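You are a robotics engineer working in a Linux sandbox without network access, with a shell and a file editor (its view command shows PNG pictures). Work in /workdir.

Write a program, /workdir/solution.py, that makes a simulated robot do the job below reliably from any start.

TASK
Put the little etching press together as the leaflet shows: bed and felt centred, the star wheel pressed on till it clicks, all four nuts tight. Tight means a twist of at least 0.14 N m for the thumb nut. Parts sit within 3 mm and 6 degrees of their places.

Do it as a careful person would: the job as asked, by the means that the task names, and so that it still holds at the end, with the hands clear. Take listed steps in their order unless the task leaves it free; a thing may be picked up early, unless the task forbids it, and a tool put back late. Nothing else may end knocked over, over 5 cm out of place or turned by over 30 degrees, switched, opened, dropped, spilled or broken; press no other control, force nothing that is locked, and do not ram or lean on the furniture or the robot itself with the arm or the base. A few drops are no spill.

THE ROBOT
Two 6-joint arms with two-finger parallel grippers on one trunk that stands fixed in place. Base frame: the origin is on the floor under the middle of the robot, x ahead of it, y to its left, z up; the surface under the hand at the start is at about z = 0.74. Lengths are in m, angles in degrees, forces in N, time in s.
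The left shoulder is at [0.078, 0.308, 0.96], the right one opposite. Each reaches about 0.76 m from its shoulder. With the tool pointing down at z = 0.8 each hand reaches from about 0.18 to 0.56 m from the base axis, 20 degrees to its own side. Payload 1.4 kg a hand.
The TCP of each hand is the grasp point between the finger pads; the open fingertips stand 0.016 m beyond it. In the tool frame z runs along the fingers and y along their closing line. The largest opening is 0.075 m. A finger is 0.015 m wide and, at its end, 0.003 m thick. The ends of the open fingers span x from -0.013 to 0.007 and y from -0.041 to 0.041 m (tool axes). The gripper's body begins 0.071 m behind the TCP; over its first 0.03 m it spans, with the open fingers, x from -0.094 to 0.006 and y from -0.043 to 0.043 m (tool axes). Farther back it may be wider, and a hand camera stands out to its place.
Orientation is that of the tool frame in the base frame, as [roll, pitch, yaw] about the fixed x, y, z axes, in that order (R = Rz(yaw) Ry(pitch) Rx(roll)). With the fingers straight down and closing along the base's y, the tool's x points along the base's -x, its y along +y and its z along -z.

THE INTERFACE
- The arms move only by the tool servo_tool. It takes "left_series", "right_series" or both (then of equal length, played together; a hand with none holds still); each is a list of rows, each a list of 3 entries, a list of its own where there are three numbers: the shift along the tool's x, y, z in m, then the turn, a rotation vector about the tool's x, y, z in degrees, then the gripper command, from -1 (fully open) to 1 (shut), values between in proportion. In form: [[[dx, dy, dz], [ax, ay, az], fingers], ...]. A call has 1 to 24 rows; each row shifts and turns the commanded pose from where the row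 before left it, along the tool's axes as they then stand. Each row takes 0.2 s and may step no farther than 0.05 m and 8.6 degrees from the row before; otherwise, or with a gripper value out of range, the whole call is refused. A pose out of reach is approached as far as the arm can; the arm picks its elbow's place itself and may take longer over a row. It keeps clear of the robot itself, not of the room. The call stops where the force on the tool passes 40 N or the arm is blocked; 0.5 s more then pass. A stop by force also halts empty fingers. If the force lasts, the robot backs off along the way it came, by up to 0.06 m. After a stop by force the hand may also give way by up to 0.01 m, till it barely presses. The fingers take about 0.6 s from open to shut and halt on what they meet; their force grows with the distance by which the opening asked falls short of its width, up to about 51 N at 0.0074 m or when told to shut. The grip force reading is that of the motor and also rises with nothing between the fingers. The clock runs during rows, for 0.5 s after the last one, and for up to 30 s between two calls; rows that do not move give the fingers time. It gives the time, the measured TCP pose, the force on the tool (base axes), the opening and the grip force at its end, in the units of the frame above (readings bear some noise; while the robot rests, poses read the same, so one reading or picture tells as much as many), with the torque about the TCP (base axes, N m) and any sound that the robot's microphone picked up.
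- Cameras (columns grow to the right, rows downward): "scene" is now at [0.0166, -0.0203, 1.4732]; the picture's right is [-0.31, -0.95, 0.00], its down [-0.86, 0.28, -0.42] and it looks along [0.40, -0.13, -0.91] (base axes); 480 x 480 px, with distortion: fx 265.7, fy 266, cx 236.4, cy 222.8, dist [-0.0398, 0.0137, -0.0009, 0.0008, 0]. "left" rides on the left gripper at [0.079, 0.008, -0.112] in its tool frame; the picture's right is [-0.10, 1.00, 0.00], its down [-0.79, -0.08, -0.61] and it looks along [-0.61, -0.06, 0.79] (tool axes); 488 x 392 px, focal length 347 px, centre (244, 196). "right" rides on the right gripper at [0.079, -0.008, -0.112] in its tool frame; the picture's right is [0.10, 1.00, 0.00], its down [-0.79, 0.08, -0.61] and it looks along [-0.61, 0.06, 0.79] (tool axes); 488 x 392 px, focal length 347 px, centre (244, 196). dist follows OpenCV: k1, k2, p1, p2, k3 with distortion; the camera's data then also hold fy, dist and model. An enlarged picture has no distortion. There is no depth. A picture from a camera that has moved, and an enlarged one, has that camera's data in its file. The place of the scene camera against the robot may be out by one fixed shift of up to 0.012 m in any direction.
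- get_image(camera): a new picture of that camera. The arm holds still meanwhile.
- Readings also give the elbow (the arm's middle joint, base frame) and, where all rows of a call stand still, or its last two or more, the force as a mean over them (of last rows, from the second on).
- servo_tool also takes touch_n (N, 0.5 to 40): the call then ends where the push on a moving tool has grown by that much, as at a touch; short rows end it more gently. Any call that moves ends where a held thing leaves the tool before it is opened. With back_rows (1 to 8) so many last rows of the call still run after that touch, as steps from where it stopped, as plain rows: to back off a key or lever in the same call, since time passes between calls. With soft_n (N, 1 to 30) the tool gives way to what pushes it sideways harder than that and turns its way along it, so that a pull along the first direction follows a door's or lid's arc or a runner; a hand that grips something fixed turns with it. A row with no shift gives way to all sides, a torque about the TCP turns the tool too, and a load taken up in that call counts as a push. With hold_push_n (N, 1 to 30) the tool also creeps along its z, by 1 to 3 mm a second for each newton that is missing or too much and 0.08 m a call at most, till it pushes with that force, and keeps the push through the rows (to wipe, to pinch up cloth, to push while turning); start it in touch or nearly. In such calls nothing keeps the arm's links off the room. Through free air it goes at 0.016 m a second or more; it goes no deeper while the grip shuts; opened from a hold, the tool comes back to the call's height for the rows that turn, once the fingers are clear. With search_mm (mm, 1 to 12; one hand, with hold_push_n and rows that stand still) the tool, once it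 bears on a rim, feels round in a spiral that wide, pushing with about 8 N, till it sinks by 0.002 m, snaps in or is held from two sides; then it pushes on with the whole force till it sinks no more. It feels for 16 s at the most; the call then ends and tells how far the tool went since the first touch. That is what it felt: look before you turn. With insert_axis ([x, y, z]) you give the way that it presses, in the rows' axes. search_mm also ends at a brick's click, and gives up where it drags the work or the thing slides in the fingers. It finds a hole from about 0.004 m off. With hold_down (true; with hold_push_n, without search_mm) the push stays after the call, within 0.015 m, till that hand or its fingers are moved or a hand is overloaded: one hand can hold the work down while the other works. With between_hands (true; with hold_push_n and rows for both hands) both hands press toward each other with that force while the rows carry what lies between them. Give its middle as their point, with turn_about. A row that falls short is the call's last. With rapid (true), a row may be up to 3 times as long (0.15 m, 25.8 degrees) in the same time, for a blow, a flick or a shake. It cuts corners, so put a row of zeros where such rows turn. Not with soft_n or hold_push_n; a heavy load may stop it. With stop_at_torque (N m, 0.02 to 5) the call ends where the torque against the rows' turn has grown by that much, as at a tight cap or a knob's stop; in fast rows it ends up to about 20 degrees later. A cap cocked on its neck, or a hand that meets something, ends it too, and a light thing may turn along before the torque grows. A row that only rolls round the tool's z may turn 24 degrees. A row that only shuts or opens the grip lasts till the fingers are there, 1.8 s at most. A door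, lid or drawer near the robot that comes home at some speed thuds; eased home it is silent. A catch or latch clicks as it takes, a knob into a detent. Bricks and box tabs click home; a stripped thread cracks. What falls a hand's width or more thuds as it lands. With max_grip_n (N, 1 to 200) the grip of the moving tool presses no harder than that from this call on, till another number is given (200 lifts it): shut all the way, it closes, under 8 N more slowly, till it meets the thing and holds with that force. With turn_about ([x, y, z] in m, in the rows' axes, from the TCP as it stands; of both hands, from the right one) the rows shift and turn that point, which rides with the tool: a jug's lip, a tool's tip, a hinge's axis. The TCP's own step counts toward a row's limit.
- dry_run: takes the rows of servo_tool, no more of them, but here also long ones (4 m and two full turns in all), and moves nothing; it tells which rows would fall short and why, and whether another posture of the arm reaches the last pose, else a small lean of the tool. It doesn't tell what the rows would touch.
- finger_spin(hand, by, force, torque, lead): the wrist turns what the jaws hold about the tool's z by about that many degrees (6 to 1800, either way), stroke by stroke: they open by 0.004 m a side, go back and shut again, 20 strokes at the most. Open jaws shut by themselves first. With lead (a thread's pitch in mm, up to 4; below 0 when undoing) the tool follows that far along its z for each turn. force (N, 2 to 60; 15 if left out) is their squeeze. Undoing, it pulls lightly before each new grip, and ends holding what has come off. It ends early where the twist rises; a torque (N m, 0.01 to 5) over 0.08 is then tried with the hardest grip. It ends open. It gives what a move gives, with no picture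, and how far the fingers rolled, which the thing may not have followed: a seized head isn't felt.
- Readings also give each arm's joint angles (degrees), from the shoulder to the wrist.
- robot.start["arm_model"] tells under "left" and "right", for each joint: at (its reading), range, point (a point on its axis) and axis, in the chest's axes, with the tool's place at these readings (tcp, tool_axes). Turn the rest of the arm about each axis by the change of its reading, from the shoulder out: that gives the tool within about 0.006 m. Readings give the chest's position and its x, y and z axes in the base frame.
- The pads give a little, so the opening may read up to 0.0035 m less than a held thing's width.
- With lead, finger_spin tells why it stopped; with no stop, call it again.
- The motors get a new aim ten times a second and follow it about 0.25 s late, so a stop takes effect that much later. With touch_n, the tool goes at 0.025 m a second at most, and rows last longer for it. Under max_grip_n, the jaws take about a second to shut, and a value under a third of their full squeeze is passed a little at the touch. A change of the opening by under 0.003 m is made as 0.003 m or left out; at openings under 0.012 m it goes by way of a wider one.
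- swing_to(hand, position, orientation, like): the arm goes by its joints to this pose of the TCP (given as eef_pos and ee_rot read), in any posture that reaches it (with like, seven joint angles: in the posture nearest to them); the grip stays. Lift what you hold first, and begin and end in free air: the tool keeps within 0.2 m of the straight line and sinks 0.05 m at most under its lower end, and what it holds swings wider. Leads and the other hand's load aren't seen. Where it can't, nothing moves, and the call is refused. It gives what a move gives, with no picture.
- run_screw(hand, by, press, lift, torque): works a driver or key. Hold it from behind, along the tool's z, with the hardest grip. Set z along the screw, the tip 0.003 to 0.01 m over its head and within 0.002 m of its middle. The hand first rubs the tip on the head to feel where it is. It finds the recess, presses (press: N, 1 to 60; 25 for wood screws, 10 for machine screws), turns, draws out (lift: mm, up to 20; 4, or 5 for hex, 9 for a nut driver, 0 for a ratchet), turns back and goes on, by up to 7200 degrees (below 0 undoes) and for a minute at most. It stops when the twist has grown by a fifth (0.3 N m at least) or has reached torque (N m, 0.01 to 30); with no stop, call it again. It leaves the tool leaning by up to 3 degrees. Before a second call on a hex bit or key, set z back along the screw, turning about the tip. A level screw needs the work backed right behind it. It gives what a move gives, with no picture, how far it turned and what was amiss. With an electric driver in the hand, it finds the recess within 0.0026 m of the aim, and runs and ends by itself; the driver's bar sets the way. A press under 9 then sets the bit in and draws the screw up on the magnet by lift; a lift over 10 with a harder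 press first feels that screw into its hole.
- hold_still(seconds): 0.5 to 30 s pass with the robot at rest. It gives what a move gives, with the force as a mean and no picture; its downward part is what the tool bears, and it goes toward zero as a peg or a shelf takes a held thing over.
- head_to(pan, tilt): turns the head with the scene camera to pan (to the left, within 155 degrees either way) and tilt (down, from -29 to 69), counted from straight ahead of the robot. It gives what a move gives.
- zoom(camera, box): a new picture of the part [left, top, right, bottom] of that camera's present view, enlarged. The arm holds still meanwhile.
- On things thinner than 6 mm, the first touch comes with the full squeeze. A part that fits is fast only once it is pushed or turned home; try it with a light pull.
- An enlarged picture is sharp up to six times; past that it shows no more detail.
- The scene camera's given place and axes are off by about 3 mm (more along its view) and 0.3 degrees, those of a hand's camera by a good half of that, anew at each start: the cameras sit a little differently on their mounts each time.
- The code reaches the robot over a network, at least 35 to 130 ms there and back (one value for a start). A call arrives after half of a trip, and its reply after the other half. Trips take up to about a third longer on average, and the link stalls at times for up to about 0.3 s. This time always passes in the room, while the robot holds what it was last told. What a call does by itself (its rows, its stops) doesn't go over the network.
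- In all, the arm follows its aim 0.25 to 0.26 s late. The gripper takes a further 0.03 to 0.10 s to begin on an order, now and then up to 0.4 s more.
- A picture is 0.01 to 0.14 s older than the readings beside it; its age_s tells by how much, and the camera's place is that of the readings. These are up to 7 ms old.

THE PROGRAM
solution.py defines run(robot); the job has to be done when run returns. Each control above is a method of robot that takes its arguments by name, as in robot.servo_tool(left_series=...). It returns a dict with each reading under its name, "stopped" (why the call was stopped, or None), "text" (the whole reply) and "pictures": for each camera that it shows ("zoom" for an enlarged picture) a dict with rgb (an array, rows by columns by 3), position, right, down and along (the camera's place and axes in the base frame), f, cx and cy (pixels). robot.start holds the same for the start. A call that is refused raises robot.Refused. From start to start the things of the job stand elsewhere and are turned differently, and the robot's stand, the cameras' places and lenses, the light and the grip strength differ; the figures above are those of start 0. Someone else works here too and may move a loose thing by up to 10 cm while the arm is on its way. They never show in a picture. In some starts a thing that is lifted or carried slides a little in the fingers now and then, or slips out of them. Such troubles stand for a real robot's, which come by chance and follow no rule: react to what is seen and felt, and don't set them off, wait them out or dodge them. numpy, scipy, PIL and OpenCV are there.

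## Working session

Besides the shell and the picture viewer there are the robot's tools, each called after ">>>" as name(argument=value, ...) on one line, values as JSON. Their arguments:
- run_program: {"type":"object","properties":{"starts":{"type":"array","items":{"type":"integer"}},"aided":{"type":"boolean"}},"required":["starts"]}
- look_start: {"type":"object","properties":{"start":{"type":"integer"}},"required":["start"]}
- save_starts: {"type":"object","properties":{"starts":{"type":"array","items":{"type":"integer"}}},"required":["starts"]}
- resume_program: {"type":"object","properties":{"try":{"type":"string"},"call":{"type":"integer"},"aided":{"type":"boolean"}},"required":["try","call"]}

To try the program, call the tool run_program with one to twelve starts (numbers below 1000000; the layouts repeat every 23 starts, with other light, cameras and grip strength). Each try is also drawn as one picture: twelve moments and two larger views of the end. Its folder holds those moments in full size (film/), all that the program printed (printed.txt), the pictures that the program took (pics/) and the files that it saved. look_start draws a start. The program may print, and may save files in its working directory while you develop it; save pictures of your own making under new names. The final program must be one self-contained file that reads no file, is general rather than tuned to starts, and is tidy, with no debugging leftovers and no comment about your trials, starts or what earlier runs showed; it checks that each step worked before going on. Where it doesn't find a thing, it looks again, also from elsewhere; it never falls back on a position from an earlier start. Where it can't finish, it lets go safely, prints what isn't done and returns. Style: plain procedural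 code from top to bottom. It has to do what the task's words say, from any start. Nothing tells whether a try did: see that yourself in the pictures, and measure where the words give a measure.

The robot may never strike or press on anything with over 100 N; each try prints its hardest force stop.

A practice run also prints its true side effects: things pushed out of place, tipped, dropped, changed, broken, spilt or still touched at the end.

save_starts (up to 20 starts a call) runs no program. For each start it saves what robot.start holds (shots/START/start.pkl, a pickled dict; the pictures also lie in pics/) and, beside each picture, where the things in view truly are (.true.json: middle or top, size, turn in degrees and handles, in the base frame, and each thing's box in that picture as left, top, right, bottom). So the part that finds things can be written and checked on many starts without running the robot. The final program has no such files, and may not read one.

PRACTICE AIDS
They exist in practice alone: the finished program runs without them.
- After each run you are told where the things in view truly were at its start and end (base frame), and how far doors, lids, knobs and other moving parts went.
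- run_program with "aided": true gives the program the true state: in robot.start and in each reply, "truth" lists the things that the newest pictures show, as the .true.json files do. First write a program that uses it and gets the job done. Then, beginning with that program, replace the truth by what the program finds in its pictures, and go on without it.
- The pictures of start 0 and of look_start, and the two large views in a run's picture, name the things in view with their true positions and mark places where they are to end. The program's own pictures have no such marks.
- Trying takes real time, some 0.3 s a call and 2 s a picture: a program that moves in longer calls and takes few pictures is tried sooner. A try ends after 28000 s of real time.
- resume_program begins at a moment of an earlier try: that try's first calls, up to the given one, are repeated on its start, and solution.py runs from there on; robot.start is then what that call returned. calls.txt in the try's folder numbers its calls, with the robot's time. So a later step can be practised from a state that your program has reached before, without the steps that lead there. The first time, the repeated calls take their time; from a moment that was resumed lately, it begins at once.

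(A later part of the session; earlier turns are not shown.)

```bash
cd /workdir; cat src/70_grasp.py src/72_stance.py
```

```text
# ---------------------------------------------------------------- choosing grasps

# How far out from its seat a part first meets the press, and how far out it may be let go.
ENTRY = dict(cheek=139, guide=13, drive=85, bed=55, felt=45, top=40, block=19, bridge=18, nut=8, wheel=12)
DROPS = dict(drive=(0, 18, 22, 26, 30, 34, 38), top=(0, 3, 6), felt=(0, 2, 4), bed=(0, 2), block=(0, 3, 6), guide=(0, 3, 6), nut=(9,))
ROLLERS = ('guide', 'top', 'drive')
SKEWS = np.array([(0, 0), (8, 0), (-8, 0), (0, 8), (0, -8), (7, 7), (7, -7), (-7, 7), (-7, -7), (16, 0), (-16, 0)])


def sites(kind):
    """Where a part may be pinched, but for its symmetries: the middle, the closing line, the width and a cost."""
    if kind == 'base':
        return [([78, y * s, z], axis, width, 0) for s in SIGNS for z in (48, 56)
                for y, axis, width in ((35, Y, 9.8), (35, X, 17), (39, X, 17))]
    if kind == 'cheek':
        return [([22.75, 0, z], X, 32.5, 0) for z in (104, 98)] + [([18, 0, z], Y, 16, 2) for z in (100, 60)]
    if kind in ROLLERS:
        return [([0, y, 0], X, 14 if kind == 'guide' else 30, abs(y) / 10) for y in (0, 8, -8)[:2 + (kind == 'drive')]]
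    if kind == 'wheel':
        return [([0, 0, z], unit([1, 1, 0]), 22, abs(z - 26) / 3) for z in (28, 26)]
    if kind in ('bed', 'felt'):
        half = SHAPES[kind].high
        return [([x, 0, 0], Y, 2 * half[1], x / 30) for x in (0, 50, 56, 62, 75, 88) if x < half[0] - 7]
    if kind == 'bridge':
        return [([x, 0, z], Y, 16, x / 8 + z / 2) for x in (0, 12) for z in (0, 2)] + [([0, y, 0], Z, 10, 1) for y in (0, 4)]
    if kind == 'block':
        return [([x, 0, z], Y, 23, x / 4 + abs(z - 6) / 6) for x in (0, 4) for z in (9, 5, 0)] + \
            [([0, y, z], X, 20, 2) for y in (0, 9) for z in (10, 5, 0)] + [([0, 0, 0], Z, 28, 1)]
    return [([0, 0, z], turn(Z, 15)[:3, 0], 23.2, abs(z - 2) / 3) for z in (2, 4)]


@functools.cache
def grasps(kind):
    """The poses of the tool in a part's frame with which it can be held, with their depths, widths and costs."""
    found = []
    for centre, axis, width, cost in sites(kind):
        a = across(axis)[0]
        around = frame(np.array(centre, float), a, axis, np.cross(a, axis)) @ turn(Y, np.arange(0, 360, 10))
        around = np.concatenate([around, around @ turn(Z, 180)])
        around = around[around[:, 2, 2] < 0] if kind in ROLLERS else around
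        for depth, shallowness in ((15, 6), (12, 1.2), (8, 0), (2, 0.2)):
            tools = around @ shift([0.4 * (16 - depth) - 1, 0, -depth])
            free = apart(gripper_shape(round(width + 6)), tools, SHAPES[kind], np.eye(4), 3) > 1.8
            found += [(tool, depth, width, cost + shallowness) for tool in tools[free]]
    return Record(**dict(zip(('poses', 'depths', 'widths', 'costs'), map(np.array, zip(*found)))))


def symmetries(kind, fine=False):
    """All turns of a part that leave it as it is; with fine, all after which it sits in its seat just as well."""
    if kind in ROLLERS:
        spins = turn(Y, np.arange(0, 360, 10))
        return spins if kind == 'drive' else np.concatenate([spins, turn(Z, 180) @ spins])
    if kind == 'nut' or kind == 'wheel' and fine:
        return turn(Z, np.arange(0, 360, 15 if fine else 30))
    return twins(kind, np.eye(4), None)


def way_out(kind):
    """The direction in which a part comes off the press, in the base's frame."""
    return -Y if kind == 'wheel' else Z


def reach_cost(arm, tools, moves=()):
    """A cost for tool poses (infinite if they are out of reach) that also have to be reached after the moves."""
    lean = angle_between(tools[..., :3, 2], -Z)
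    margin = np.zeros(lean.shape)
    near = lean < 80
    for move in [0 * Z, *moves]:
        if near.any():
            now = leeway(arm, shift(np.broadcast_to(move, lean.shape + (3,))[near]) @ tools[near])
            margin[near] = np.where(margin[near] > 0, np.minimum(margin[near], now), now)
            near = margin > 2
    return np.where(near, 0.03 * (16 - margin).clip(0) ** 2 + (lean / 35) ** 2, np.inf)


def room_cost(tools, widths, things, moves):
    """A cost for how near the open gripper comes to things at these poses and after the moves."""
    cost = np.zeros(len(tools))
    for width in np.unique(widths.round()):
        some = np.flatnonzero(widths.round() == width)
        shape = gripper_shape(int(min(width + 7, WIDEST)))
        room = clearance(shape, tools[some], things, 7)
        for move in moves:
            free = room > 1
            room[free] = np.minimum(room[free], clearance(shape, shift(move) @ tools[some[free]], things, 7))
        cost[some] = np.where(room > 1, 0.25 * (7 - room) ** 2, np.inf)
    return cost


def ground_cost(tools, widths):
    """A cost for how near the fingertips come to the table or a board."""
    offsets = [spot(tools, [x, 0, 16]) + s * (widths[..., None] / 2 + 5) * tools[..., :3, 1] for x in (-5, 7) for s in SIGNS]
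    room = np.min([tips[..., 2] - ground(tips) for tips in offsets], axis=0)
    return np.where(room > 0.8, 0.25 * (7 - room).clip(0) ** 2, np.inf)


def cheapest(costs, count):
    """The indices of so many of the least finite costs."""
    order = np.argsort(costs, axis=None, kind='stable')[:count]
    return order[np.isfinite(costs.flat[order])]


def picks(arm, part, T, costs, enough=12):
    """The best ways to take a part that lies at T, with these costs for its grasps; skewed ones if need be."""
    options, things, found = grasps(part.kind), obstacles(arm, [part]), []
    usable = np.flatnonzero(np.isfinite(costs))
    pivots = shift(options.depths[usable, None] * Z)
    for skews in (SKEWS[:1], SKEWS[1:] if part.kind not in ROLLERS + ('base', 'cheek') else SKEWS[:0]):
        if not len(usable) or not len(skews) or found and min(pick.own for pick in found) < 9:
            break
        square = symmetries(part.kind)[:, None] @ options.poses[usable]
        holds = square @ pivots @ turn(np.c_[skews[:, 0], 0 * skews[:, 0], skews[:, 1]])[:, None, None] @ inverse(pivots)
        skew, _, which = np.indices(holds.shape[:3]).reshape(3, -1)
        holds, square = holds.reshape(-1, 4, 4), np.broadcast_to(square, holds.shape).reshape(-1, 4, 4)
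        widths = options.widths[usable[which]] + norm(skews[skew]) / 2
        own = reach_cost(arm, T @ holds, [30 * Z]) + norm(skews[skew]) / 3
        rough = own + costs[usable[which]] + ground_cost(T @ holds, widths)
        count = len(found)
        for batch in np.array_split(cheapest(rough, 1200), 12):
            room = room_cost(T @ holds[batch], widths[batch], things, [15 * Z, 35 * Z])
            for i, extra in zip(batch, room):
                if extra < np.inf and apart(gripper_shape(round(widths[i] + 6)), shift(np.arange(0, 91, 6)[:, None] * Z)
                                            @ T @ holds[i], part.shape, T, 3).min() > 0.8:
                    found.append(Record(cost=own[i] + costs[usable[which[i]]] + extra, own=own[i] + extra, arm=arm,
                                        index=usable[which[i]], hold=holds[i], square=square[i], span=widths[i],
                                        width=options.widths[usable[which[i]]]))
            if len(found) >= count + enough:
                break
    return sorted(found, key=lambda pick: pick.cost)


def entry_cost(kind, tools, widths, things, out):
    """The costs of the room that the gripper has on its way to these poses at a seat, and the heights to let go at."""
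    costs, drops = np.full(len(tools), np.inf), np.zeros(len(tools))
    todo = np.arange(len(tools))
    for drop in DROPS.get(kind, [0]):
        moves = [(ENTRY[kind] + 15 - drop) * share * out for share in (0.3, 0.65, 1)]
        cost = room_cost(shift(drop * out) @ tools[todo], widths[todo], things, moves) + drop / 3
        better = cost < costs[todo]
        costs[todo[better]], drops[todo[better]] = cost[better], drop
        todo = todo[costs[todo] > drop / 3 + 2]
    return costs, drops


@functools.cache
def ways(kind, number):
    """The poses of the tool in the base's frame that bring a part to a seat, with their grasps and costs."""
    B, options = shift((TABLE + FEET) * Z), grasps(kind)
    order = list(SEATS)
    things = [(SHAPES['base'], B), (make_shape([box(-400, 400, -400, 400, 0, BOARD + 6)], 400), shift(TABLE * Z))]
    things += [(SWEPT_WHEEL if other_kind == 'wheel' else SHAPES[other_kind], B @ seat)
               for other_kind in order[:order.index(kind) + 1] for i, seat in enumerate(SEATS[other_kind])
               if (other_kind, i) != (kind, number)]
    tools = (SEATS[kind][number] @ symmetries(kind, True))[:, None] @ options.poses
    steep = tools[..., 2, 2] < -dict(nut=0.76, wheel=0.4).get(kind, 0.55)
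    tools, index = tools[steep], np.nonzero(steep)[1]
    costs = entry_cost(kind, B @ tools, options.widths[index], things, way_out(kind))[0]
    good = np.isfinite(costs)
    return Record(tools=tools[good], index=index[good], costs=costs[good])


def about_rod(tools, angle):
    """Poses of the tool at a nut, in the base's frame, turned clockwise about the nut's rod."""
    rods = shift(np.sign(spot(tools)) * [*RODS[0], 0])
    return rods @ turn(Z, -np.asarray(angle)) @ inverse(rods) @ tools


def work_cost(arm, kind, B, tools, stroke=60):
    """A cost for reaching these poses of the tool at a seat, with the base at B; a nut is also turned from there."""
    out = (B[..., :3, :3] @ way_out(kind)) * (ENTRY[kind] + 12)
    if kind != 'nut':
        return reach_cost(arm, B @ tools, [out])
    return sum(reach_cost(arm, B @ about_rod(tools, stroke * share), [out]) for share in (0, 0.5, 1))


def seat_costs(arm, kind, number, B):
    """For each grasp, the cost of taking a part to a seat with it."""
    way, costs = ways(kind, number), np.full(len(grasps(kind).costs), np.inf)
    np.minimum.at(costs, way.index, way.costs + work_cost(arm, kind, B, way.tools))
    return costs + grasps(kind).costs + (brace_costs(other(arm), B).min() if kind == 'wheel' else 0)


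def seat_plan(arm, part, number, hold, width):
    """The best turn in its seat for a part that is held so, and the height to let go at; or None."""
    B, seats = where(world.base), SEATS[part.kind][number] @ symmetries(part.kind, True)
    costs = work_cost(arm, part.kind, B, seats @ hold)
    near = cheapest(costs, 40)
    room, drops = entry_cost(part.kind, B @ seats[near] @ hold, np.full(len(near), width), obstacles(arm, [part]),
                             B[:3, :3] @ way_out(part.kind))
    for i in cheapest(costs[near] + room, 1):
        return Record(seat=seats[near[i]], drop=drops[i], cost=costs[near[i]] + room[i])


def direct_picks(part, number, T):
    """The ways to take a part from the pose T straight to a seat, the best first."""
    found = [pick for arm in world.arms for pick in picks(arm, part, T, seat_costs(arm, part.kind, number, where(world.base)))]
    return sorted(found, key=lambda pick: pick.cost)


# With the fingers a little open, the second hand holds the press down by the cheek next to the wheel.
BRACE_OPENING = 22


@functools.cache
def braces():
    """The poses of the tool, in the base's frame, that hold the press down, and how far they lean."""
    leans = np.array([0, 10, 20, 30] * 2)
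    return shift([0, -38, 124]) @ turn(X, -leans) @ pointing(np.repeat([0, 180], 4) + 90) @ shift([-1, 0, -16]), leans


def brace_costs(arm, B):
    tools, leans = braces()
    return reach_cost(arm, B[..., None, :, :] @ tools, [40 * Z]) + leans / 15


# ---------------------------------------------------------------- choosing where the base stands and where to put things down

def stands_safely(poses, margin):
    return inside_table(apply(poses, np.array([[x, y, 0] for x in (98, -98) for y in (46, -46)]))).min(-1) > margin


def base_room(poses, things, wheel):
    """The clearance of the base at these poses, with its wheel if asked, from the things."""
    room = np.full(len(poses), 20.0)
    for shape, T in things:
        room = np.minimum(room, apart(FOOTPRINTS[wheel], poses, shape, T, 20))
    return room


def stances():
    """Poses for the base on the bare table: for each heading and side, the nearest that is safe and two behind it."""
    centre, fixed = spot(where(world.base)), [(body.shape, body.T) for body in world.boards + world.fixtures]
    found = []
    for yaw in range(0, 360, 15):
        for y in np.arange(-180, 181, 20) + centre[1].round(-1):
            row = shift([[x, y, TABLE + FEET] for x in range(260, 620, 6)]) @ turn(Z, yaw)
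            found += list(row[stands_safely(row, 7)][:11:5])
    found = np.array(found)
    return found[base_room(found, fixed, False) > 8]


def stance_costs(kind, number, poses):
    """The cost of bringing a loose part of a kind to a seat, for each of these poses of the base."""
    options, way = grasps(kind), ways(kind, number)
    best = np.full(len(poses), np.inf)
    for arm in world.arms:
        lying_at = [where(part) for part in parts_of(kind) if part.found and not part.seated]
        takes = [reach_cost(arm, (T @ symmetries(kind))[:, None] @ options.poses, [30 * Z]).min(0) for T in lying_at]
        regrasp = dict(cheek=25, wheel=14, drive=14, top=14).get(kind, 8)
        costs = way.costs + (options.costs + np.mean(np.minimum(takes or [np.zeros(len(options.costs))], regrasp), axis=0))[way.index]
        order = cheapest(costs, len(costs))
        some = order[np.unique((way.tools[order, :3, :3] * 3).round().reshape(-1, 9), axis=0, return_index=True)[1]]
        total = (costs[some] + work_cost(arm, kind, poses[:, None], way.tools[some])).min(1)
        best = np.minimum(best, total + (brace_costs(other(arm), poses).min(1) if kind == 'wheel' else 0))
    if list(SEATS).index(kind) >= list(SEATS).index('wheel'):
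        best[base_room(poses, [(body.shape, body.T) for body in world.boards + world.fixtures], True) < 6] = np.inf
    return best.clip(max=200) + (45 - inside_table(spot(poses, spot(SEATS[kind][number]))).clip(max=45)) / 20


def mounted():
    return [part for part in world.parts if part.seated]


def open_seats(kind):
    return [number for number in range(len(SEATS[kind])) if number not in [part.number for part in parts_of(kind) if part.seated]]


@functools.cache
def handles():
    """The grasps on the posts of the bare base: their poses, widths, costs and corners (0 to 3)."""
    options, B = grasps('base'), shift((TABLE + FEET) * Z)
    steep = np.flatnonzero((options.poses[:, 2, 2] < -0.45) & (options.costs < 1))
    poses = (symmetries('base')[:, None] @ options.poses[steep]).reshape(-1, 4, 4)
    widths, costs = np.tile(options.widths[steep], 2), np.tile(options.costs[steep], 2)
    costs = costs + room_cost(B @ poses, widths, [(SHAPES['base'], B)], [15 * Z, 35 * Z, 70 * Z])
    good = costs < 8
    return Record(poses=poses[good], widths=widths[good], costs=costs[good], corners=(poses[good, :2, 3] > 0) @ [2, 1])


def yaw_of(T):
    return np.arctan2(T[..., 1, 0], T[..., 0, 0]) / RAD


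def carry_costs(poses):
    """For each two of these poses of the base, the cost of carrying it between them by two opposite posts."""
    options = handles()
    left, right = (reach_cost(arm, poses[:, None] @ options.poses, [25 * Z]) + options.costs for arm in world.arms)

    def at_both(costs):
        return np.array([np.maximum(costs, row).min(1, initial=np.inf) for row in costs])

    reach = np.min([at_both(left[:, options.corners == k]) + at_both(right[:, options.corners == 3 - k]) for k in range(4)], axis=0)
    turned = np.abs((yaw_of(poses)[:, None] - yaw_of(poses) + 180) % 360 - 180)
    return np.where(turned < 106, 14 + reach / 2 + turned / 40 + norm(spot(poses)[:, None] - spot(poses)) / 100, np.inf)


def job_costs(poses):
    """The cost of the whole job for each of these poses of the base."""
    return sum(stance_costs(kind, number, poses) for kind in SEATS for number in range(len(SEATS[kind])))


def better_stances(places, costs):
    """Poses to carry the base to next, on its way to the best of the places; none if it may as well stay."""
    here = flat(where(world.base))[None]
    poses, costs = np.concatenate([here, places]), np.r_[job_costs(here), costs]
    hops = carry_costs(poses)
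    hops[0], hops[:, 0] = hops[0].clip(max=45), np.inf
    to_go = (shortest_path(hops) + costs).min(1)
    better = cheapest(hops[0] + to_go, 12)
    return poses[better[to_go[better] < to_go[0]]] if to_go[0] < costs[0] else []


def free_places(part, shunned):
    """Poses in which a part can be put down on open, level ground, clear of the shunned shapes too."""
    things = [(body.shape, where(body)) for body in world.parts + world.fixtures if body is not part and body.found] + shunned
    spots = np.array(list(itertools.product(range(240, 600, 12), range(-620, 621, 12), [TABLE + BOARD + 3])), float)
    reach = np.min([norm((spots - SHOULDER * [1, side, 1])[:, :2]) for side in SIGNS], axis=0)
    spots = spots[(reach > 230) & (reach < 500) & (inside_table(spots) > 40)]
    room = np.min([gap(shape, apply(inverse(T), spots), 90) for shape, T in things], axis=0)
    yaws = turn(Z, np.arange(0, 360, 30) if part.kind != 'nut' else [0])
    ways_to_lie = [(rest, yaws if rest[2, 2] ** 2 > 0.9 else turn(Z, np.arange(0, 360, 30))) for rest in rests(part.kind)]
    turns = np.concatenate([spins @ rest for rest, spins in ways_to_lie[:dict(nut=3, block=4, bridge=2).get(part.kind, 1)]])
    turns = turns @ shift(-(part.shape.low + part.shape.high) / 2)
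    found, spacing = [], np.full(len(spots), np.inf)
    for i in np.argsort(-room.clip(max=70) - inside_table(spots).clip(max=70) / 3):
        if room[i] > 30 and spacing[i] > 40 and len(found) < 40:
            poses = grounded(part.shape, shift(spots[i]) @ turns)
            rim = apply(poses, part.shape.corners * 1.1 + 4 * np.sign(part.shape.corners))
            level = (np.ptp(ground(rim), axis=1) == 0) & (inside_table(rim).min(1) > 15)
            if level.any():
                poses = poses[level]
                found.append(poses[np.min([apart(part.shape, poses, shape, T, 20) for shape, T in things], axis=0) > 16])
                spacing = np.minimum(spacing, norm(spots - spots[i]))
    return np.concatenate(found + [np.zeros((0, 4, 4))])


def lying_costs(arm, kind, places, index):
    """The costs of reaching the grasps with these indices on a part at each of the places."""
    options = grasps(kind)
    tools = places[:, None, None] @ symmetries(kind)[:, None] @ options.poses[index]
    return (reach_cost(arm, tools, [30 * Z]) + ground_cost(tools, options.widths[index])).min(1)


def onward_costs(part, places, B):
    """The cost of getting a part from each of the places to a seat, with the base at B."""
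    best = 40 + angle_between(places[:, :3, 2], Z) / 5 * (part.kind not in ROLLERS)
    for arm in world.arms:
        costs = np.min([seat_costs(arm, part.kind, number, B) for number in open_seats(part.kind)], axis=0)
        index = cheapest(costs, 25)
        if len(index):
            best = np.minimum(best, (costs[index] + lying_costs(arm, part.kind, places, index)).min(1))
    return best


def place_plan(arm, part, hold, width, places, onward):
    """The best of the places to put down a part that is held so (with a cost); or None."""
    poses = (places[:, None] @ symmetries(part.kind)).reshape(-1, 4, 4)
    costs = np.repeat(onward, len(poses) // len(places)) + reach_cost(arm, poses @ hold, [30 * Z])
    near = cheapest(costs + ground_cost(poses @ hold, np.array(width)), 60)
    total = costs[near] + room_cost(poses[near] @ hold, np.full(len(near), width), obstacles(arm, [part]), [30 * Z])
    for i in cheapest(total, 1):
        return Record(T=poses[near[i]], cost=total[i])


def detour_picks(part, places, onward):
    """The ways to take a part to one of the places, the best first."""
    options, found = grasps(part.kind), []
    for arm in world.arms:
        near = reach_cost(arm, (where(part) @ symmetries(part.kind))[:, None] @ options.poses).min(0)
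        index = cheapest(np.minimum(near, 30) + options.costs, 4000 // len(symmetries(part.kind)))
        costs = np.full(len(options.costs), np.inf)
        for some in np.array_split(cheapest(onward + np.arange(len(onward)) % 7 / 7, 150), 10):
            totals = onward[some, None] + lying_costs(arm, part.kind, places[some], index)
            costs[index] = np.minimum(costs[index], totals.min(0, initial=np.inf))
        found += picks(arm, part, where(part), costs + options.costs)
    return sorted(found, key=lambda pick: pick.cost)
```

```bash
cd /workdir; cat src/65_survey.py src/80_base.py; grep -n "STOP" runs/030_start0/calls.txt | head -3; sed -n 1,5p runs/030_start0/calls.txt | cut -c1-300; ls runs/030_start0 | grep -v "^v_" | head -30
```

```text
# ---------------------------------------------------------------- getting to know the place

# A hand's camera sees best this far above its axis, clear of the fingers.
ABOVE_FINGERS = 13


def parts_of(kind):
    return [part for part in world.parts if part.kind == kind]


def overview():
    """A sharp view from the head of all that the arms can reach."""
    return panorama(np.array(list(itertools.product(range(230, 811, 29), range(-640, 621, 30), (740, 860))), float))


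def survey():
    """Find the table, the parts and whatever else stands about."""
    for kind in LOOKS:
        for _ in SEATS.get(kind, [None]):
            world.parts.append(add_body(np.eye(4), six(1, 1), kind=kind, shape=SHAPES[kind], found=False,
                                        seated=False, number=None))
    world.base, world.red = world.parts[0], np.zeros((2, 2))
    for arm in world.arms:
        park(arm)
    view = world.overview = overview()
    map_table(view)
    search(view, world.parts[:3])
    map_clutter(view, 'white grey black', 25000)
    search(view, world.parts)
    map_clutter(view, 'blue red brown brass grey white black', 5000)
    note_red_mark(view)


def note_red_mark(view):
    """Count the red and all visible pixels at the two places where the base's mark may be."""
    T, C = where(world.base), where(view.camera)
    for count, side in zip(world.red, (-1, 1)):
        points = apply(T, np.array([[x, side * 51, z] for x in range(-24, 25, 3) for z in (5, 6.5, 8)]))
        facing = side * T[:3, 1] @ unit(spot(C) - points[0])
        uv = pixels(view, apply(inverse(C), points)).astype(int)
        seen = in_sight(points, spot(C), screens(world.base, view)) & ((uv >= 0) & (uv < view.size)).all(1)
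        count += max(facing - 0.1, 0) * np.array([tinted(view, 'red brown')[uv[seen, 1], uv[seen, 0]].sum(), seen.sum()])


def settle_red_side():
    """Turn the base's frame so that its red mark is on the side of -y; say whether that is certain."""
    votes = 3 * world.red[:, 0] - world.red[:, 1]
    if votes[1] > votes[0]:
        world.base.T, world.red = world.base.T @ turn(Z, 180), world.red[::-1].copy()
    return abs(votes[0] - votes[1]) > 8


def heading_to(arm, point):
    way = point - SHOULDER * [1, arm.side, 1]
    return np.arctan2(way[..., 1], way[..., 0]) / RAD


def vantage(arm, point, distance, aside=0.0, pitch=0.0, room=25):
    """A free pose of the tool whose camera looks at a point, as near as can be to the distance and turn asked."""
    changes = np.array(list(itertools.product((0, 30, 60, 100, 150), range(-60, 61, 15), range(-50, 51, 10))), float)
    changes = changes[np.argsort(norm(changes * [0.4, 0.6, 1]))]
    tools = pointing(heading_to(arm, point) + aside + changes[:, 1], pitch + changes[:, 2])
    cameras = tools @ arm.camera.T @ turn(X, ABOVE_FINGERS)
    tools = shift(point - (distance + changes[:, :1]) * cameras[:, :3, 2] - spot(cameras)) @ tools
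    tools = tools[leeway(arm, tools) > 6][:150]
    free = np.flatnonzero(room_along(arm, solve(arm, tools), room + 1) > room) if len(tools) else []
    if not len(free):
        raise Trouble(f'no place for the {arm.name} hand to look from')
    return tools[free[0]]


def calibrate(arm):
    """Learn an arm's errors by looking at the base and at the parts around it from several sides."""
    good = 0
    for distance, aside, pitch in ((330, 0, 0), (260, 45, 15), (260, -45, -10), (300, 20, 25), (300, -20, 10)):
        travel(arm, vantage(arm, spot(where(world.base), 60 * Z), distance, aside, pitch, 30 if good else 60))
        view = world.view = zoom(arm.camera, np.zeros(2), arm.camera.size)
        if sight(world.base, view):
            good += 1
            note_red_mark(view)
            for part in world.parts[1:]:
                if part.found and try_fit(part, view).amount > 60:
                    sight(part, view, 0.62)
        if good == 3:
            return
    raise Trouble(f'the {arm.name} hand does not see the base')


def missing():
    return [part for part in world.parts if not part.found]


def review(view):
    """Check that the loose parts in a view are where they are thought to be, and search it for the lost ones."""
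    for part in world.parts:
        if part.found and part.on is None:
            whole = edge_samples(part.shape, where(part), view, where(view.camera), []).weights.sum()
            if whole > 30 and not sight(part, view) and part.last.amount > 0.6 * whole and in_view(part, view):
                part.found = False
    search(view, world.parts)


def in_view(part, view):
    uv = pixels(view, apply(inverse(where(view.camera)) @ where(part), part.shape.corners))
    return ((uv > 0) & (uv < view.size)).all() and view.rgb[uv[:, 1].astype(int), uv[:, 0].astype(int)].max(1).all()


def find_missing():
    """Look for lost parts: from the head where they last were, then everywhere, then with the hands."""
    if not missing():
        return
    for arm in world.arms:
        park(arm)
    places = [spot(where(part)) for part in missing() if where(part)[2, 3] > 0]
    if places:
        around = np.array(list(itertools.product(range(-130, 131, 26), range(-130, 131, 26), [TABLE])), float)
        review(panorama(np.concatenate([around + place * [1, 1, 0] for place in places])))
    if missing():
        review(overview())
    places += [spot(where(thing)) for thing in [world.base] + world.boards]
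    for place, aside in itertools.product(places, (30, -30)):
        for arm in sorted(world.arms, key=lambda arm: -arm.side * place[1]):
            if missing() and not arm.load:
                try:
                    travel(arm, vantage(arm, np.r_[place[:2], TABLE], 300, aside, -10, 40))
                except Trouble:
                    continue
                review(zoom(arm.camera, np.zeros(2), arm.camera.size))
                park(arm)


def get_ready():
    """Find everything, and learn the errors of both arms."""
    survey()
    for arm in world.arms:
        use(arm)
        calibrate(arm)
    settle_red_side()
    map_table(world.overview)


# ---------------------------------------------------------------- moving the base

CARRY_HEIGHT = 24


def flat(T):
    """The pose of the base on the table that is nearest to T."""
    return shift([*spot(T)[:2], TABLE + FEET]) @ turn(Z, yaw_of(T))


def loose_parts():
    return [part for part in world.parts[1:] if part.found and part.on is None]


def straight_path(goal):
    here = flat(where(world.base))
    step = between(here, goal)
    return nudge(here, step * np.linspace(0, 1, int(max(norm(step[:3]) / 8, abs(step[5]) / 3)) + 3)[:, None])


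def blockers(poses):
    """The loose parts that lie in the way of the base at any of these poses."""
    return [part for part in loose_parts() if base_room(poses, [(part.shape, where(part))], False).min() < 8]


def post_picks(arm, corner, path):
    """The best ways for an arm to hold a post all along a path of the base."""
    options, found = handles(), []
    some = np.flatnonzero(options.corners == corner)
    tools = path[:, None] @ options.poses[some]
    costs = options.costs[some] + reach_cost(arm, tools, [(CARRY_HEIGHT + 8) * Z]).max(0)
    things = obstacles(arm, [world.base])
    things = things[:-5] + things[-1:]
    for i in cheapest(costs, 12):
        hold, width = options.poses[some[i]], options.widths[some[i]]
        passes = np.concatenate([tools[[0, -1], i], lifted(tools[:, i], CARRY_HEIGHT)])
        if clearance(gripper_shape(round(width + 10)), passes, things).min() > 8:
            found.append(Record(arm=arm, hold=hold, square=hold, width=width, span=width, cost=costs[i]))
    return found


def hands_apart(left, right, path):
    """The least distance between the two arms while they carry the base along a path."""
    room = 30.0
    for B in path[[0, len(path) // 2, -1]]:
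        first, second = ([(gripper_shape(round(pick.width + 10)), B @ pick.hold)] + limbs(pick.arm, solve(pick.arm, B @ pick.hold))
                         for pick in (left, right))
        room = min([room] + [clearance(shape, T[None], second, 30)[0] for shape, T in first])
    return room


def carry_picks(path):
    """The grasps with which both hands carry the base along a path; or None."""
    pairs = [(left, right) for corner in range(4) for left, right in
             itertools.product(post_picks(world.arms[0], corner, path), post_picks(world.arms[1], 3 - corner, path))]
    for left, right in sorted(pairs, key=lambda pair: pair[0].cost + pair[1].cost)[:40]:
        if hands_apart(left, right, path) > 25:
            return [left, right]


def together(arms, holds, path, loaded=True):
    """Move the hands that hold the base along a path of it; unless they are to stay loaded, they end up slack."""
    aims, fade = [], np.linspace(1, 0, len(path))[1:, None]
    for arm, hold in zip(arms, holds):
        tools = nudge(path[1:] @ hold, fade * between(path[0] @ hold, arm.tool))
        lead = between(forward(arm, arm.read), arm.aim) * (1 + 0 * fade if loaded else fade)
        poses = nudge(aims_for(arm, solve(arm, tools)), lead)
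        aims.append((arm, np.concatenate([poses, poses[-1:]])))
    return servo(aims)


def find_base(arm):
    """Look where the base has got to on the table."""
    base, expected = world.base, flat(where(world.base))
    restart(base, expected, six((6, 0.3), (0.05, 4)))
    base.found = True
    if not look(arm.camera, [base]) or base.last.score < 0.66:
        for arm in world.arms:
            park(arm)
        base.found = False
        around = np.array(list(itertools.product(range(-200, 201, 25), range(-200, 201, 25), (0, 150))))
        search(panorama(spot(expected) + around), [base])
        if not base.found:
            raise Trouble('the base is not where it was left')
        base.T = nearest_twin('base', base.T, expected)
    look(world.scene, [base])


def haul(picks, path):
    """Carry the base along a path with two hands, or pull it with one."""
    arms = [pick.arm for pick in picks]
    try:
        if all(grip(world.base, pick) for pick in picks):
            holds = [inverse(path[0]) @ arm.tool for arm in arms]
            high = lifted(path, CARRY_HEIGHT if len(arms) == 2 else 8)
            together(arms, holds, nudge(path[0], between(path[0], high[0]) * np.linspace(0, 1, 8)[:, None]))
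            together(arms, holds, high[[0] * 5])
            if not together(arms, holds, high):
                together(arms, holds, high[[-1] * 4])
            there = flat(arms[0].tool @ inverse(holds[0]))
            if norm(between(there, path[-1])[:2]) < 15:
                there = path[-1]
            together(arms, holds, nudge(there, between(path[0], high[0]) * np.linspace(1, 0.15, 12)[:, None]), False)
    finally:
        holding = [arm for arm in arms if arm.load]
        for arm in holding:
            let_go(arm, None)
        for arm in holding:
            withdraw(arm)
    find_base(arms[-1])


def pull_nearer():
    """Pull the base some way by one post, to where both hands can take it; False if there is no such way."""
    here, options = flat(where(world.base)), []
    fixed = [(body.shape, body.T) for body in world.boards + world.fixtures]
    for corner, length in itertools.product(range(4), (50, 90)):
        path = straight_path(here @ shift(length * unit([(corner // 2 - 0.5) * 168, (corner % 2 - 0.5) * 73, 0])))
        gain = spot(here)[0] - spot(path[-1])[0]
        if gain > 10 and stands_safely(path[-1], 10) and base_room(path[2:], fixed, False).min() > 6:
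            cost = min(carry_costs(path[-1:])[0, 0], 60) - gain / 20
            options += [(cost + pick.cost, pick, path) for arm in world.arms for pick in post_picks(arm, corner, path)]
    if options:
        _, pick, path = min(options, key=lambda option: option[0])
        clear_and_haul([pick], path, path[2:])
    return bool(options)


def clear_and_haul(picks, path, swept):
    """Move the base along a path, unless a part that lies where it sweeps has to be set aside first."""
    for part in blockers(swept):
        return set_aside(part, [(FOOTPRINTS[1], T) for T in path], path[-1])
    haul(picks, path)


def move_base(goals):
    """Move the base to the first of these poses that it can be carried to, or else nearer; False if it stays."""
    for goal in goals:
        path = straight_path(goal)
        picks = carry_picks(path)
        if picks:
            clear_and_haul(picks, path, np.concatenate([lifted(path, CARRY_HEIGHT - 4), path[-1:]]))
            return True
    return pull_nearer()


def place_base():
    """Bring the base to where the arms can best work on it."""
    places = stances()
    costs = job_costs(places)
    for _ in range(10):
        find_missing()
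        goals = better_stances(places, costs)
        if not len(goals) or not move_base(goals):
            return
1 2.1 s servo_tool
2 6.5 s servo_tool
3 6.5 s zoom
4 6.6 s zoom
5 6.7 s zoom
calls.txt
ck_0032.pkl
ck_0086.pkl
ck_0119.pkl
ck_0129.pkl
ck_0163.pkl
ck_0198.pkl
ck_0242.pkl
ck_0248.pkl
ck_0296.pkl
film
film.png
pics
printed.txt
solution.py
```

```bash
cd /workdir; grep -ohE "the commanded[^|]{0,260}" runs/*/printed.txt | sed -E 's/[0-9.-]+/N/g' | sort | uniq -c | sort -rn | head; grep -ohE "(STOP|TEXT).{0,200}" runs/*/printed.txt | sed -E 's/[0-9.-]+/N/g' | sort | uniq -c | sort -rn | head -30
```

```text
      4 the commanded pose is now the measured one
      3 the commanded pose now lies on the row's line, as far along as the tool got N [N, N, N] [N, N, N] 
      3 the commanded pose now lies on the row's line, as far along as the tool got
      1 the commanded pose now lies on the row's line, as far along as the tool got [N N N N  N N]
      1 the commanded pose is now the measured one []
     26 STOP servo_tool stopped in row N (right hand): touch
     20 TEXT servo_tool right joints allow a turn about the tool's z of: [N, N]
     18 TEXT servo_tool the right tool went since the first touch: [N, N, N]
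     17 STOP servo_tool stopped in row N (left hand): touch
      8 TEXT servo_tool the left tool went since the first touch: [N, N, N]
      3 STOP servo_tool stopped in row N (right hand): it sank and bears again, or is held from two sides
      2 STOP servo_tool stopped in row N (right hand): the force on the tool changed by as much as was asked; the commanded pose now lies on the row's line, as far along as the tool got
      2 STOP servo_tool stopped in row N (left hand): it sank and bears again, or is held from two sides
      2 STOP finger_spin the jaws are shut, and hold nothing
      1 TEXT servo_tool right hand out of reach, approached as far as the arm can: row N (row N: the arm would meet the robot's body; short by N m and N degrees) | right joints allow a turn about the tool's
      1 TEXT servo_tool heard: snap
      1 STOP stopped in row N (right hand): the force on the tool passed its limit at N N (the readings are from after the stop); the commanded pose is now the measured one []
      1 STOP servo_tool stopped in row N (right hand): the held thing left the tool; the commanded pose is now the measured one
      1 STOP servo_tool stopped in row N (right hand): the force on the tool passed its limit at N N (the readings are from after the stop); the commanded pose is now the measured one
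      1 STOP None ["right hand out of reach, approached as far as the arm can: row N (row N: the arm would meet the robot's body; short by N m and N degrees)"]
```

```bash
cd /workdir; cat src/50_vision.py; cat dev/ck.py; cat ed.py build.py
```

```text
# ---------------------------------------------------------------- fitting models to pictures

NOTHING = Record(score=0.0, amount=0.0, surprise=0.0)


def pixels(view, points):
    """Where points given in the camera's frame lie in a view."""
    return points[..., :2] / np.maximum(points[..., 2:], 1) * view.f + view.centre


def make_view(camera, rgb, f, centre):
    return Record(camera=camera, rgb=rgb, f=f, centre=np.array(centre), size=np.array(rgb.shape[1::-1]),
                  smooth=cv2.GaussianBlur(rgb.astype(np.float32), (0, 0), 0.8))


def zoom(camera, low, high, most=6):
    """An enlarged view of at least this box of the camera's picture."""
    share = np.clip(((high - low) / camera.size).max(), 1 / most, 1)
    half = camera.size * share / 2
    middle = np.clip((low + high) / 2, half, camera.size - half)
    box_ = np.r_[middle - half, middle + half].clip(0, np.tile(camera.size, 2))
    picture = world.robot.zoom(camera=camera.name, box=box_.tolist())['pictures']['zoom']
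    if camera.on is not None:
        note_joints(camera.on, solve(camera.on, camera_reading(picture) @ inverse(camera.given)))
    return make_view(camera, picture['rgb'], picture['f'], (picture['cx'], picture['cy']))


def plain_pixels(camera, points):
    """Where points of the room lie in a camera's own picture, with the lens's distortion."""
    seen = apply(inverse(where(camera)), points)
    flat = (seen[:, :2] / np.maximum(seen[:, 2:], 1)).clip(-1.2, 1.2)
    r2 = (flat ** 2).sum(1, keepdims=True)
    return flat * (1 + camera.barrel[0] * r2 + camera.barrel[1] * r2 ** 2) * camera.f + camera.centre


def zoom_on(camera, points, margin=8.0):
    """An enlarged view of points of the room, with a margin in mm around them."""
    uv = plain_pixels(camera, points)
    pad = margin * camera.f / norm(points - spot(where(camera))).min()
    return zoom(camera, (uv.min(0) - pad).clip(0, camera.size), (uv.max(0) + pad).clip(0, camera.size),
                6 if camera.on is None else 4)


def screens(part, view):
    """All that may hide a part from a camera: shapes, their poses and how much to shrink them by."""
    things = [(board.shape, where(board), 2.5) for board in world.boards]
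    things += [(body.shape, where(body), 0.12) for body in world.parts if body is not part and body.found]
    things += [(gripper_shape(round(arm.opening), arm is not view.camera.on), arm.tool, -0.6) for arm in world.arms]
    return things + [(limb, T, 0) for arm in world.arms for limb, T in limbs(arm, true_joints(arm))]


def in_sight(points, eye, things):
    """Which points of the room none of the things hides from eye."""
    clear = np.ones(len(points), bool)
    if not len(points):
        return clear
    middle = points.mean(0)
    spread, way = norm(points - middle).max(), unit(middle - eye)
    for shape, T, slack in things:
        centre = spot(T, (shape.low + shape.high) / 2) - eye
        off = norm(centre - way * np.clip(centre @ way, 0, norm(middle - eye)))
        if off < spread + norm(shape.high - shape.low) / 2 and clear.any():
            back = inverse(T)
            clear[clear] = ~hidden(shape, apply(back, points[clear]), spot(back, eye), slack)
    return clear


def edge_samples(shape, T, view, C, things):
    """The visible edge points of a shape at T from a camera at C, with their pixels, normals and weights."""
    eye = spot(inverse(T), spot(C))
    points, tangents = outline(shape, eye)
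    M = inverse(C) @ T
    seen = apply(M, points)
    uv = pixels(view, seen)
    keep = np.flatnonzero((seen[:, 2] > 20) & ((uv > 3) & (uv < view.size - 4)).all(1))
    keep = keep[~hidden(shape, points[keep], eye)]
    keep = keep[in_sight(apply(T, points[keep]), spot(C), things)]
    way = (pixels(view, apply(M, points[keep] + 0.1 * tangents[keep])) - uv[keep]) * 10
    return Record(points=points[keep], uv=uv[keep], normals=unit(way)[:, ::-1] * [-1, 1],
                  weights=np.minimum(1, norm(way) * shape.step / 3))


def edge_slopes(samples, T, view, C):
    """How far each sample moves along its normal for a nudge of the shape."""
    room = apply(T, samples.points)
    seen = apply(inverse(C), room)
    slope = np.c_[samples.normals, -(samples.normals * seen[:, :2]).sum(1) / seen[:, 2]] * view.f / seen[:, 2:]
    slope = slope @ C[:3, :3].T
    return np.c_[slope, np.cross(room - spot(T), slope) * RAD], pixels(view, seen)


def nearby_edges(view, samples, reach):
    """The four strongest edges of the picture along each sample's normal: their offsets and strengths (0 to 1)."""
    steps = np.arange(-reach - 2, reach + 3, dtype=np.float32)
    profile = 0
    for aside in (-1.5, 0, 1.5):
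        start = samples.uv - 0.5 + samples.normals[:, ::-1] * [aside, -aside]
        grid = (start[:, None] + samples.normals[:, None] * steps[:, None]).astype(np.float32)
        profile = profile + cv2.remap(view.smooth, grid, None, cv2.INTER_LINEAR, borderMode=cv2.BORDER_REPLICATE)
    slope = norm(profile[:, 2:] - profile[:, :-2]) / 6
    a, b, c = slope[:, :-2], slope[:, 1:-1], slope[:, 2:]
    peaks = np.where((b > a) & (b >= c), b, 0)
    offsets = (steps[2:-2] + 0.5 * (a - c) / np.minimum(a - 2 * b + c, -1e-6)) * (peaks > 0)
    best = np.argsort(-peaks, axis=1)[:, :4]
    peaks = np.take_along_axis(peaks, best, 1)
    return np.take_along_axis(offsets, best, 1), peaks ** 2 / (peaks ** 2 + 4.0 ** 2)


def likely_shifts(view, samples, reach, count):
    """The shifts (pixels) within reach at which the samples lie best on edges of their own direction."""
    low = (samples.uv.min(0) - reach - 4).clip(0).astype(int) // 2 * 2
    high = np.minimum(samples.uv.max(0) + reach + 4, view.size).astype(int) // 2 * 2
    small = cv2.resize(view.smooth[low[1]:high[1], low[0]:high[0]], None, fx=0.5, fy=0.5, interpolation=cv2.INTER_AREA)
    gx, gy = cv2.Sobel(small, -1, 1, 0) / 8, cv2.Sobel(small, -1, 0, 1) / 8
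    r = int(reach / 2)
    bins = np.round(np.arctan2(samples.normals[:, 1], samples.normals[:, 0]) / np.pi * 8).astype(int) % 8
    cells = np.round((samples.uv - low) / 2 - 0.5).astype(int)
    votes = np.zeros((2 * r + 1, 2 * r + 1), np.float32)
    for b in np.unique(bins):
        c, s = np.cos(b * np.pi / 8), np.sin(b * np.pi / 8)
        head_on, aside = ((gx * c + gy * s) ** 2).sum(2), ((gy * c - gx * s) ** 2).sum(2)
        match = cv2.GaussianBlur((head_on / (head_on + 4 * aside + 25)).astype(np.float32), (0, 0), 1)
        match = cv2.copyMakeBorder(match, r, r + 2, r, r + 2, cv2.BORDER_CONSTANT, value=0.1)
        for (u, v), weight in zip(cells[bins == b], samples.weights[bins == b]):
            votes += weight * match[v:v + 2 * r + 1, u:u + 2 * r + 1]
    peaks = np.argwhere(votes == cv2.dilate(votes, np.ones((5, 5), np.uint8)))
    return (peaks[np.argsort(-votes[tuple(peaks.T)])[:count], ::-1] - r) * 2.0


def settle(shape, T, step, view, C, things, prior, doubt):
    """Refine the nudge that lays a shape on the picture's edges, from about doubt pixels off."""
    stages = [(20, (8, 6, 4, 3)), (10, (3, 2.5, 2, 1.5)), (5, (1.5, 1, 1, 0.8))]
    for reach, widths in stages[0 if doubt > 3.5 else 1:]:
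        samples = edge_samples(shape, nudge(T, step), view, C, things)
        if samples.weights.sum() < 8:
            return NOTHING
        offsets, strengths = nearby_edges(view, samples, reach)
        for width in np.repeat(widths, 2):
            J, uv = edge_slopes(samples, nudge(T, step), view, C)
            misses = offsets - ((uv - samples.uv) * samples.normals).sum(1, keepdims=True)
            shares = strengths * np.exp(-0.5 * (misses / width) ** 2)
            shares /= shares.sum(1, keepdims=True) + 0.15
            information = J.T @ (J * (shares.sum(1) * samples.weights / width ** 2)[:, None])
            pull = J.T @ ((shares * misses).sum(1) * samples.weights / width ** 2) + information @ step
            step = np.linalg.solve(information + prior, pull)
    amount = samples.weights.sum()
    return Record(score=shares.sum(1) @ samples.weights / amount, amount=amount, step=step, information=information,
                  pull=pull, surprise=np.sqrt(step @ prior @ step), T=nudge(T, step))


def fit(shape, T, cov, view, things, tries=3):
    """The best fit of a shape expected at T with the covariance cov; its score runs from 0 to about 0.85."""
    C = where(view.camera)
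    samples = edge_samples(shape, T, view, C, things)
    if samples.weights.sum() < 8:
        return NOTHING
    cov = cov + 1e-4 * np.eye(6)
    prior = np.linalg.inv(cov)
    J = edge_slopes(samples, T, view, C)[0]
    doubt = np.sqrt(np.percentile(((J @ cov) * J).sum(1), 90))
    starts = [np.zeros(6)]
    if doubt > 3.5:
        shifts = likely_shifts(view, samples, min(3 * doubt, 150), tries)
        starts = [np.linalg.solve(J.T @ J / 100 + prior, J.T @ (samples.normals @ s) / 100) for s in shifts]
    fits = [settle(shape, T, step, view, C, things, prior, doubt) for step in starts]
    return max(fits, key=lambda found: found.score and found.score - 0.002 * found.surprise ** 2)


def relative_sway(thing, camera, point):
    return sway(thing, point) - sway(camera, point)


def fit_error(part, view, rough=0.0):
    """The covariance of what even the best fit of a part gets wrong; it is largest along the line of sight."""
    way = spot(where(part), (part.shape.low + part.shape.high) / 2) - spot(where(view.camera))
    blur = 0.08 + 0.0005 * norm(way)
    cov = np.diag(six(blur + 4 * rough, 0.1 + 25 * blur / part.shape.radius + rough) ** 2)
    cov[:3, :3] += np.outer(way, way) * ((0.006 if view.camera.on else 0.025) + 1.2 * blur / part.shape.radius) ** 2
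    return cov


def learn(part, view, found):
    """Update the filter with a fit; say whether the change was small enough to be taken at its word."""
    rough = 0.1 * max(norm(found.step[3:]), norm(found.step[:3]) / 5) * (view.camera.on is not None)
    rough *= rough > 0.2
    damp = np.linalg.inv(np.eye(6) + found.information @ fit_error(part, view, rough))
    absorb(relative_sway(part, view.camera, spot(where(part))), damp @ found.information, damp @ found.pull)
    return not rough


def try_fit(part, view, extra=np.zeros(6)):
    """Fit a part where it is expected, with extra standard deviations allowed for its pose."""
    T = where(part)
    H = relative_sway(part, view.camera, spot(T))
    R = both(where(part.on))
    cov = H @ world.cov @ H.T + R @ spread(part, extra) @ R.T + fit_error(part, view) / 2
    return fit(part.shape, T, cov, view, screens(part, view))


def slack_of(part):
    """How much a part may have moved unnoticed."""
    if part.on is None and part is world.base:
        return six((5, 0.01), (0.01, 4))
    return six(3, 8) if is_arm(part.on) else six((6, 1.5), (2, 8)) if part.on is None else six(2.5, 4)


def sight(part, view, least=0.5):
    """Fit a part to a view and, if it is there or has moved just a little, learn from it."""
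    found = try_fit(part, view)
    in_other_hand = is_arm(part.on) and part.on is not view.camera.on
    if found.amount > 45 and not in_other_hand and (found.score < 0.74 or found.surprise > 3.5):
        slack = slack_of(part)
        moved = try_fit(part, view, slack)
        if moved.score > max(least + 0.08, found.score + (0.05 if found.surprise < 3.5 else -0.01)):
            loosen(part, slack)
            found = moved
    part.last = found
    if found.score < least or found.surprise > (6 if found.amount > 45 else 3) or found.amount < 25:
        return False
    for _ in range(2):
        if found.score < least or learn(part, view, found):
            break
        found = try_fit(part, view)
    return True


def look(camera, parts, points=None, margin=8.0):
    """Take an enlarged picture of some parts (or of the points given) and return those that were seen in it."""
    if points is None:
        points = np.concatenate([apply(where(part), part.shape.corners) for part in parts])
    H = relative_sway(parts[0], camera, points.mean(0))
    view = zoom_on(camera, points, margin + 2 * np.sqrt(np.diag(H @ world.cov @ H.T)[:3].max()))
    world.view = view
    return [part for part in parts if sight(part, view)]
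from off import *
def ck(run,n):
    import glob
    d=glob.glob(f'/workdir/runs/{run}*')[0]
    world.__dict__.update(Up(open(f'{d}/ck_{int(n):04d}.pkl','rb')).load())
import glob
def path(f): return glob.glob(f'/workdir/src/{f}*')[0] if f[0].isdigit() else f
def sub(f,a,b,n=1):
    f=path(f);s=open(f).read();assert s.count(a)>=1,(f,a);open(f,'w').write(s.replace(a,b) if n==0 else s.replace(a,b,n))
def cut(f,a,b,new):
    f=path(f);s=open(f).read();i=s.index(a);j=s.index(b,i) if b else len(s);open(f,'w').write(s[:i]+new+s[j:])
import sys,glob,re
src=''.join(open(f).read() for f in sorted(glob.glob('/workdir/src/*.py')))
open('/workdir/dev/lib.py','w').write(src)
if len(sys.argv)>1:
    src+='\n\nimport sys;sys.path.insert(0,"/workdir/dev")\n'+open('/workdir/dev/aid.py').read()+'\n'+open(sys.argv[1]).read()
open('/workdir/solution.py','w').write(src)
print(len(src.split('\n')),'lines')
```

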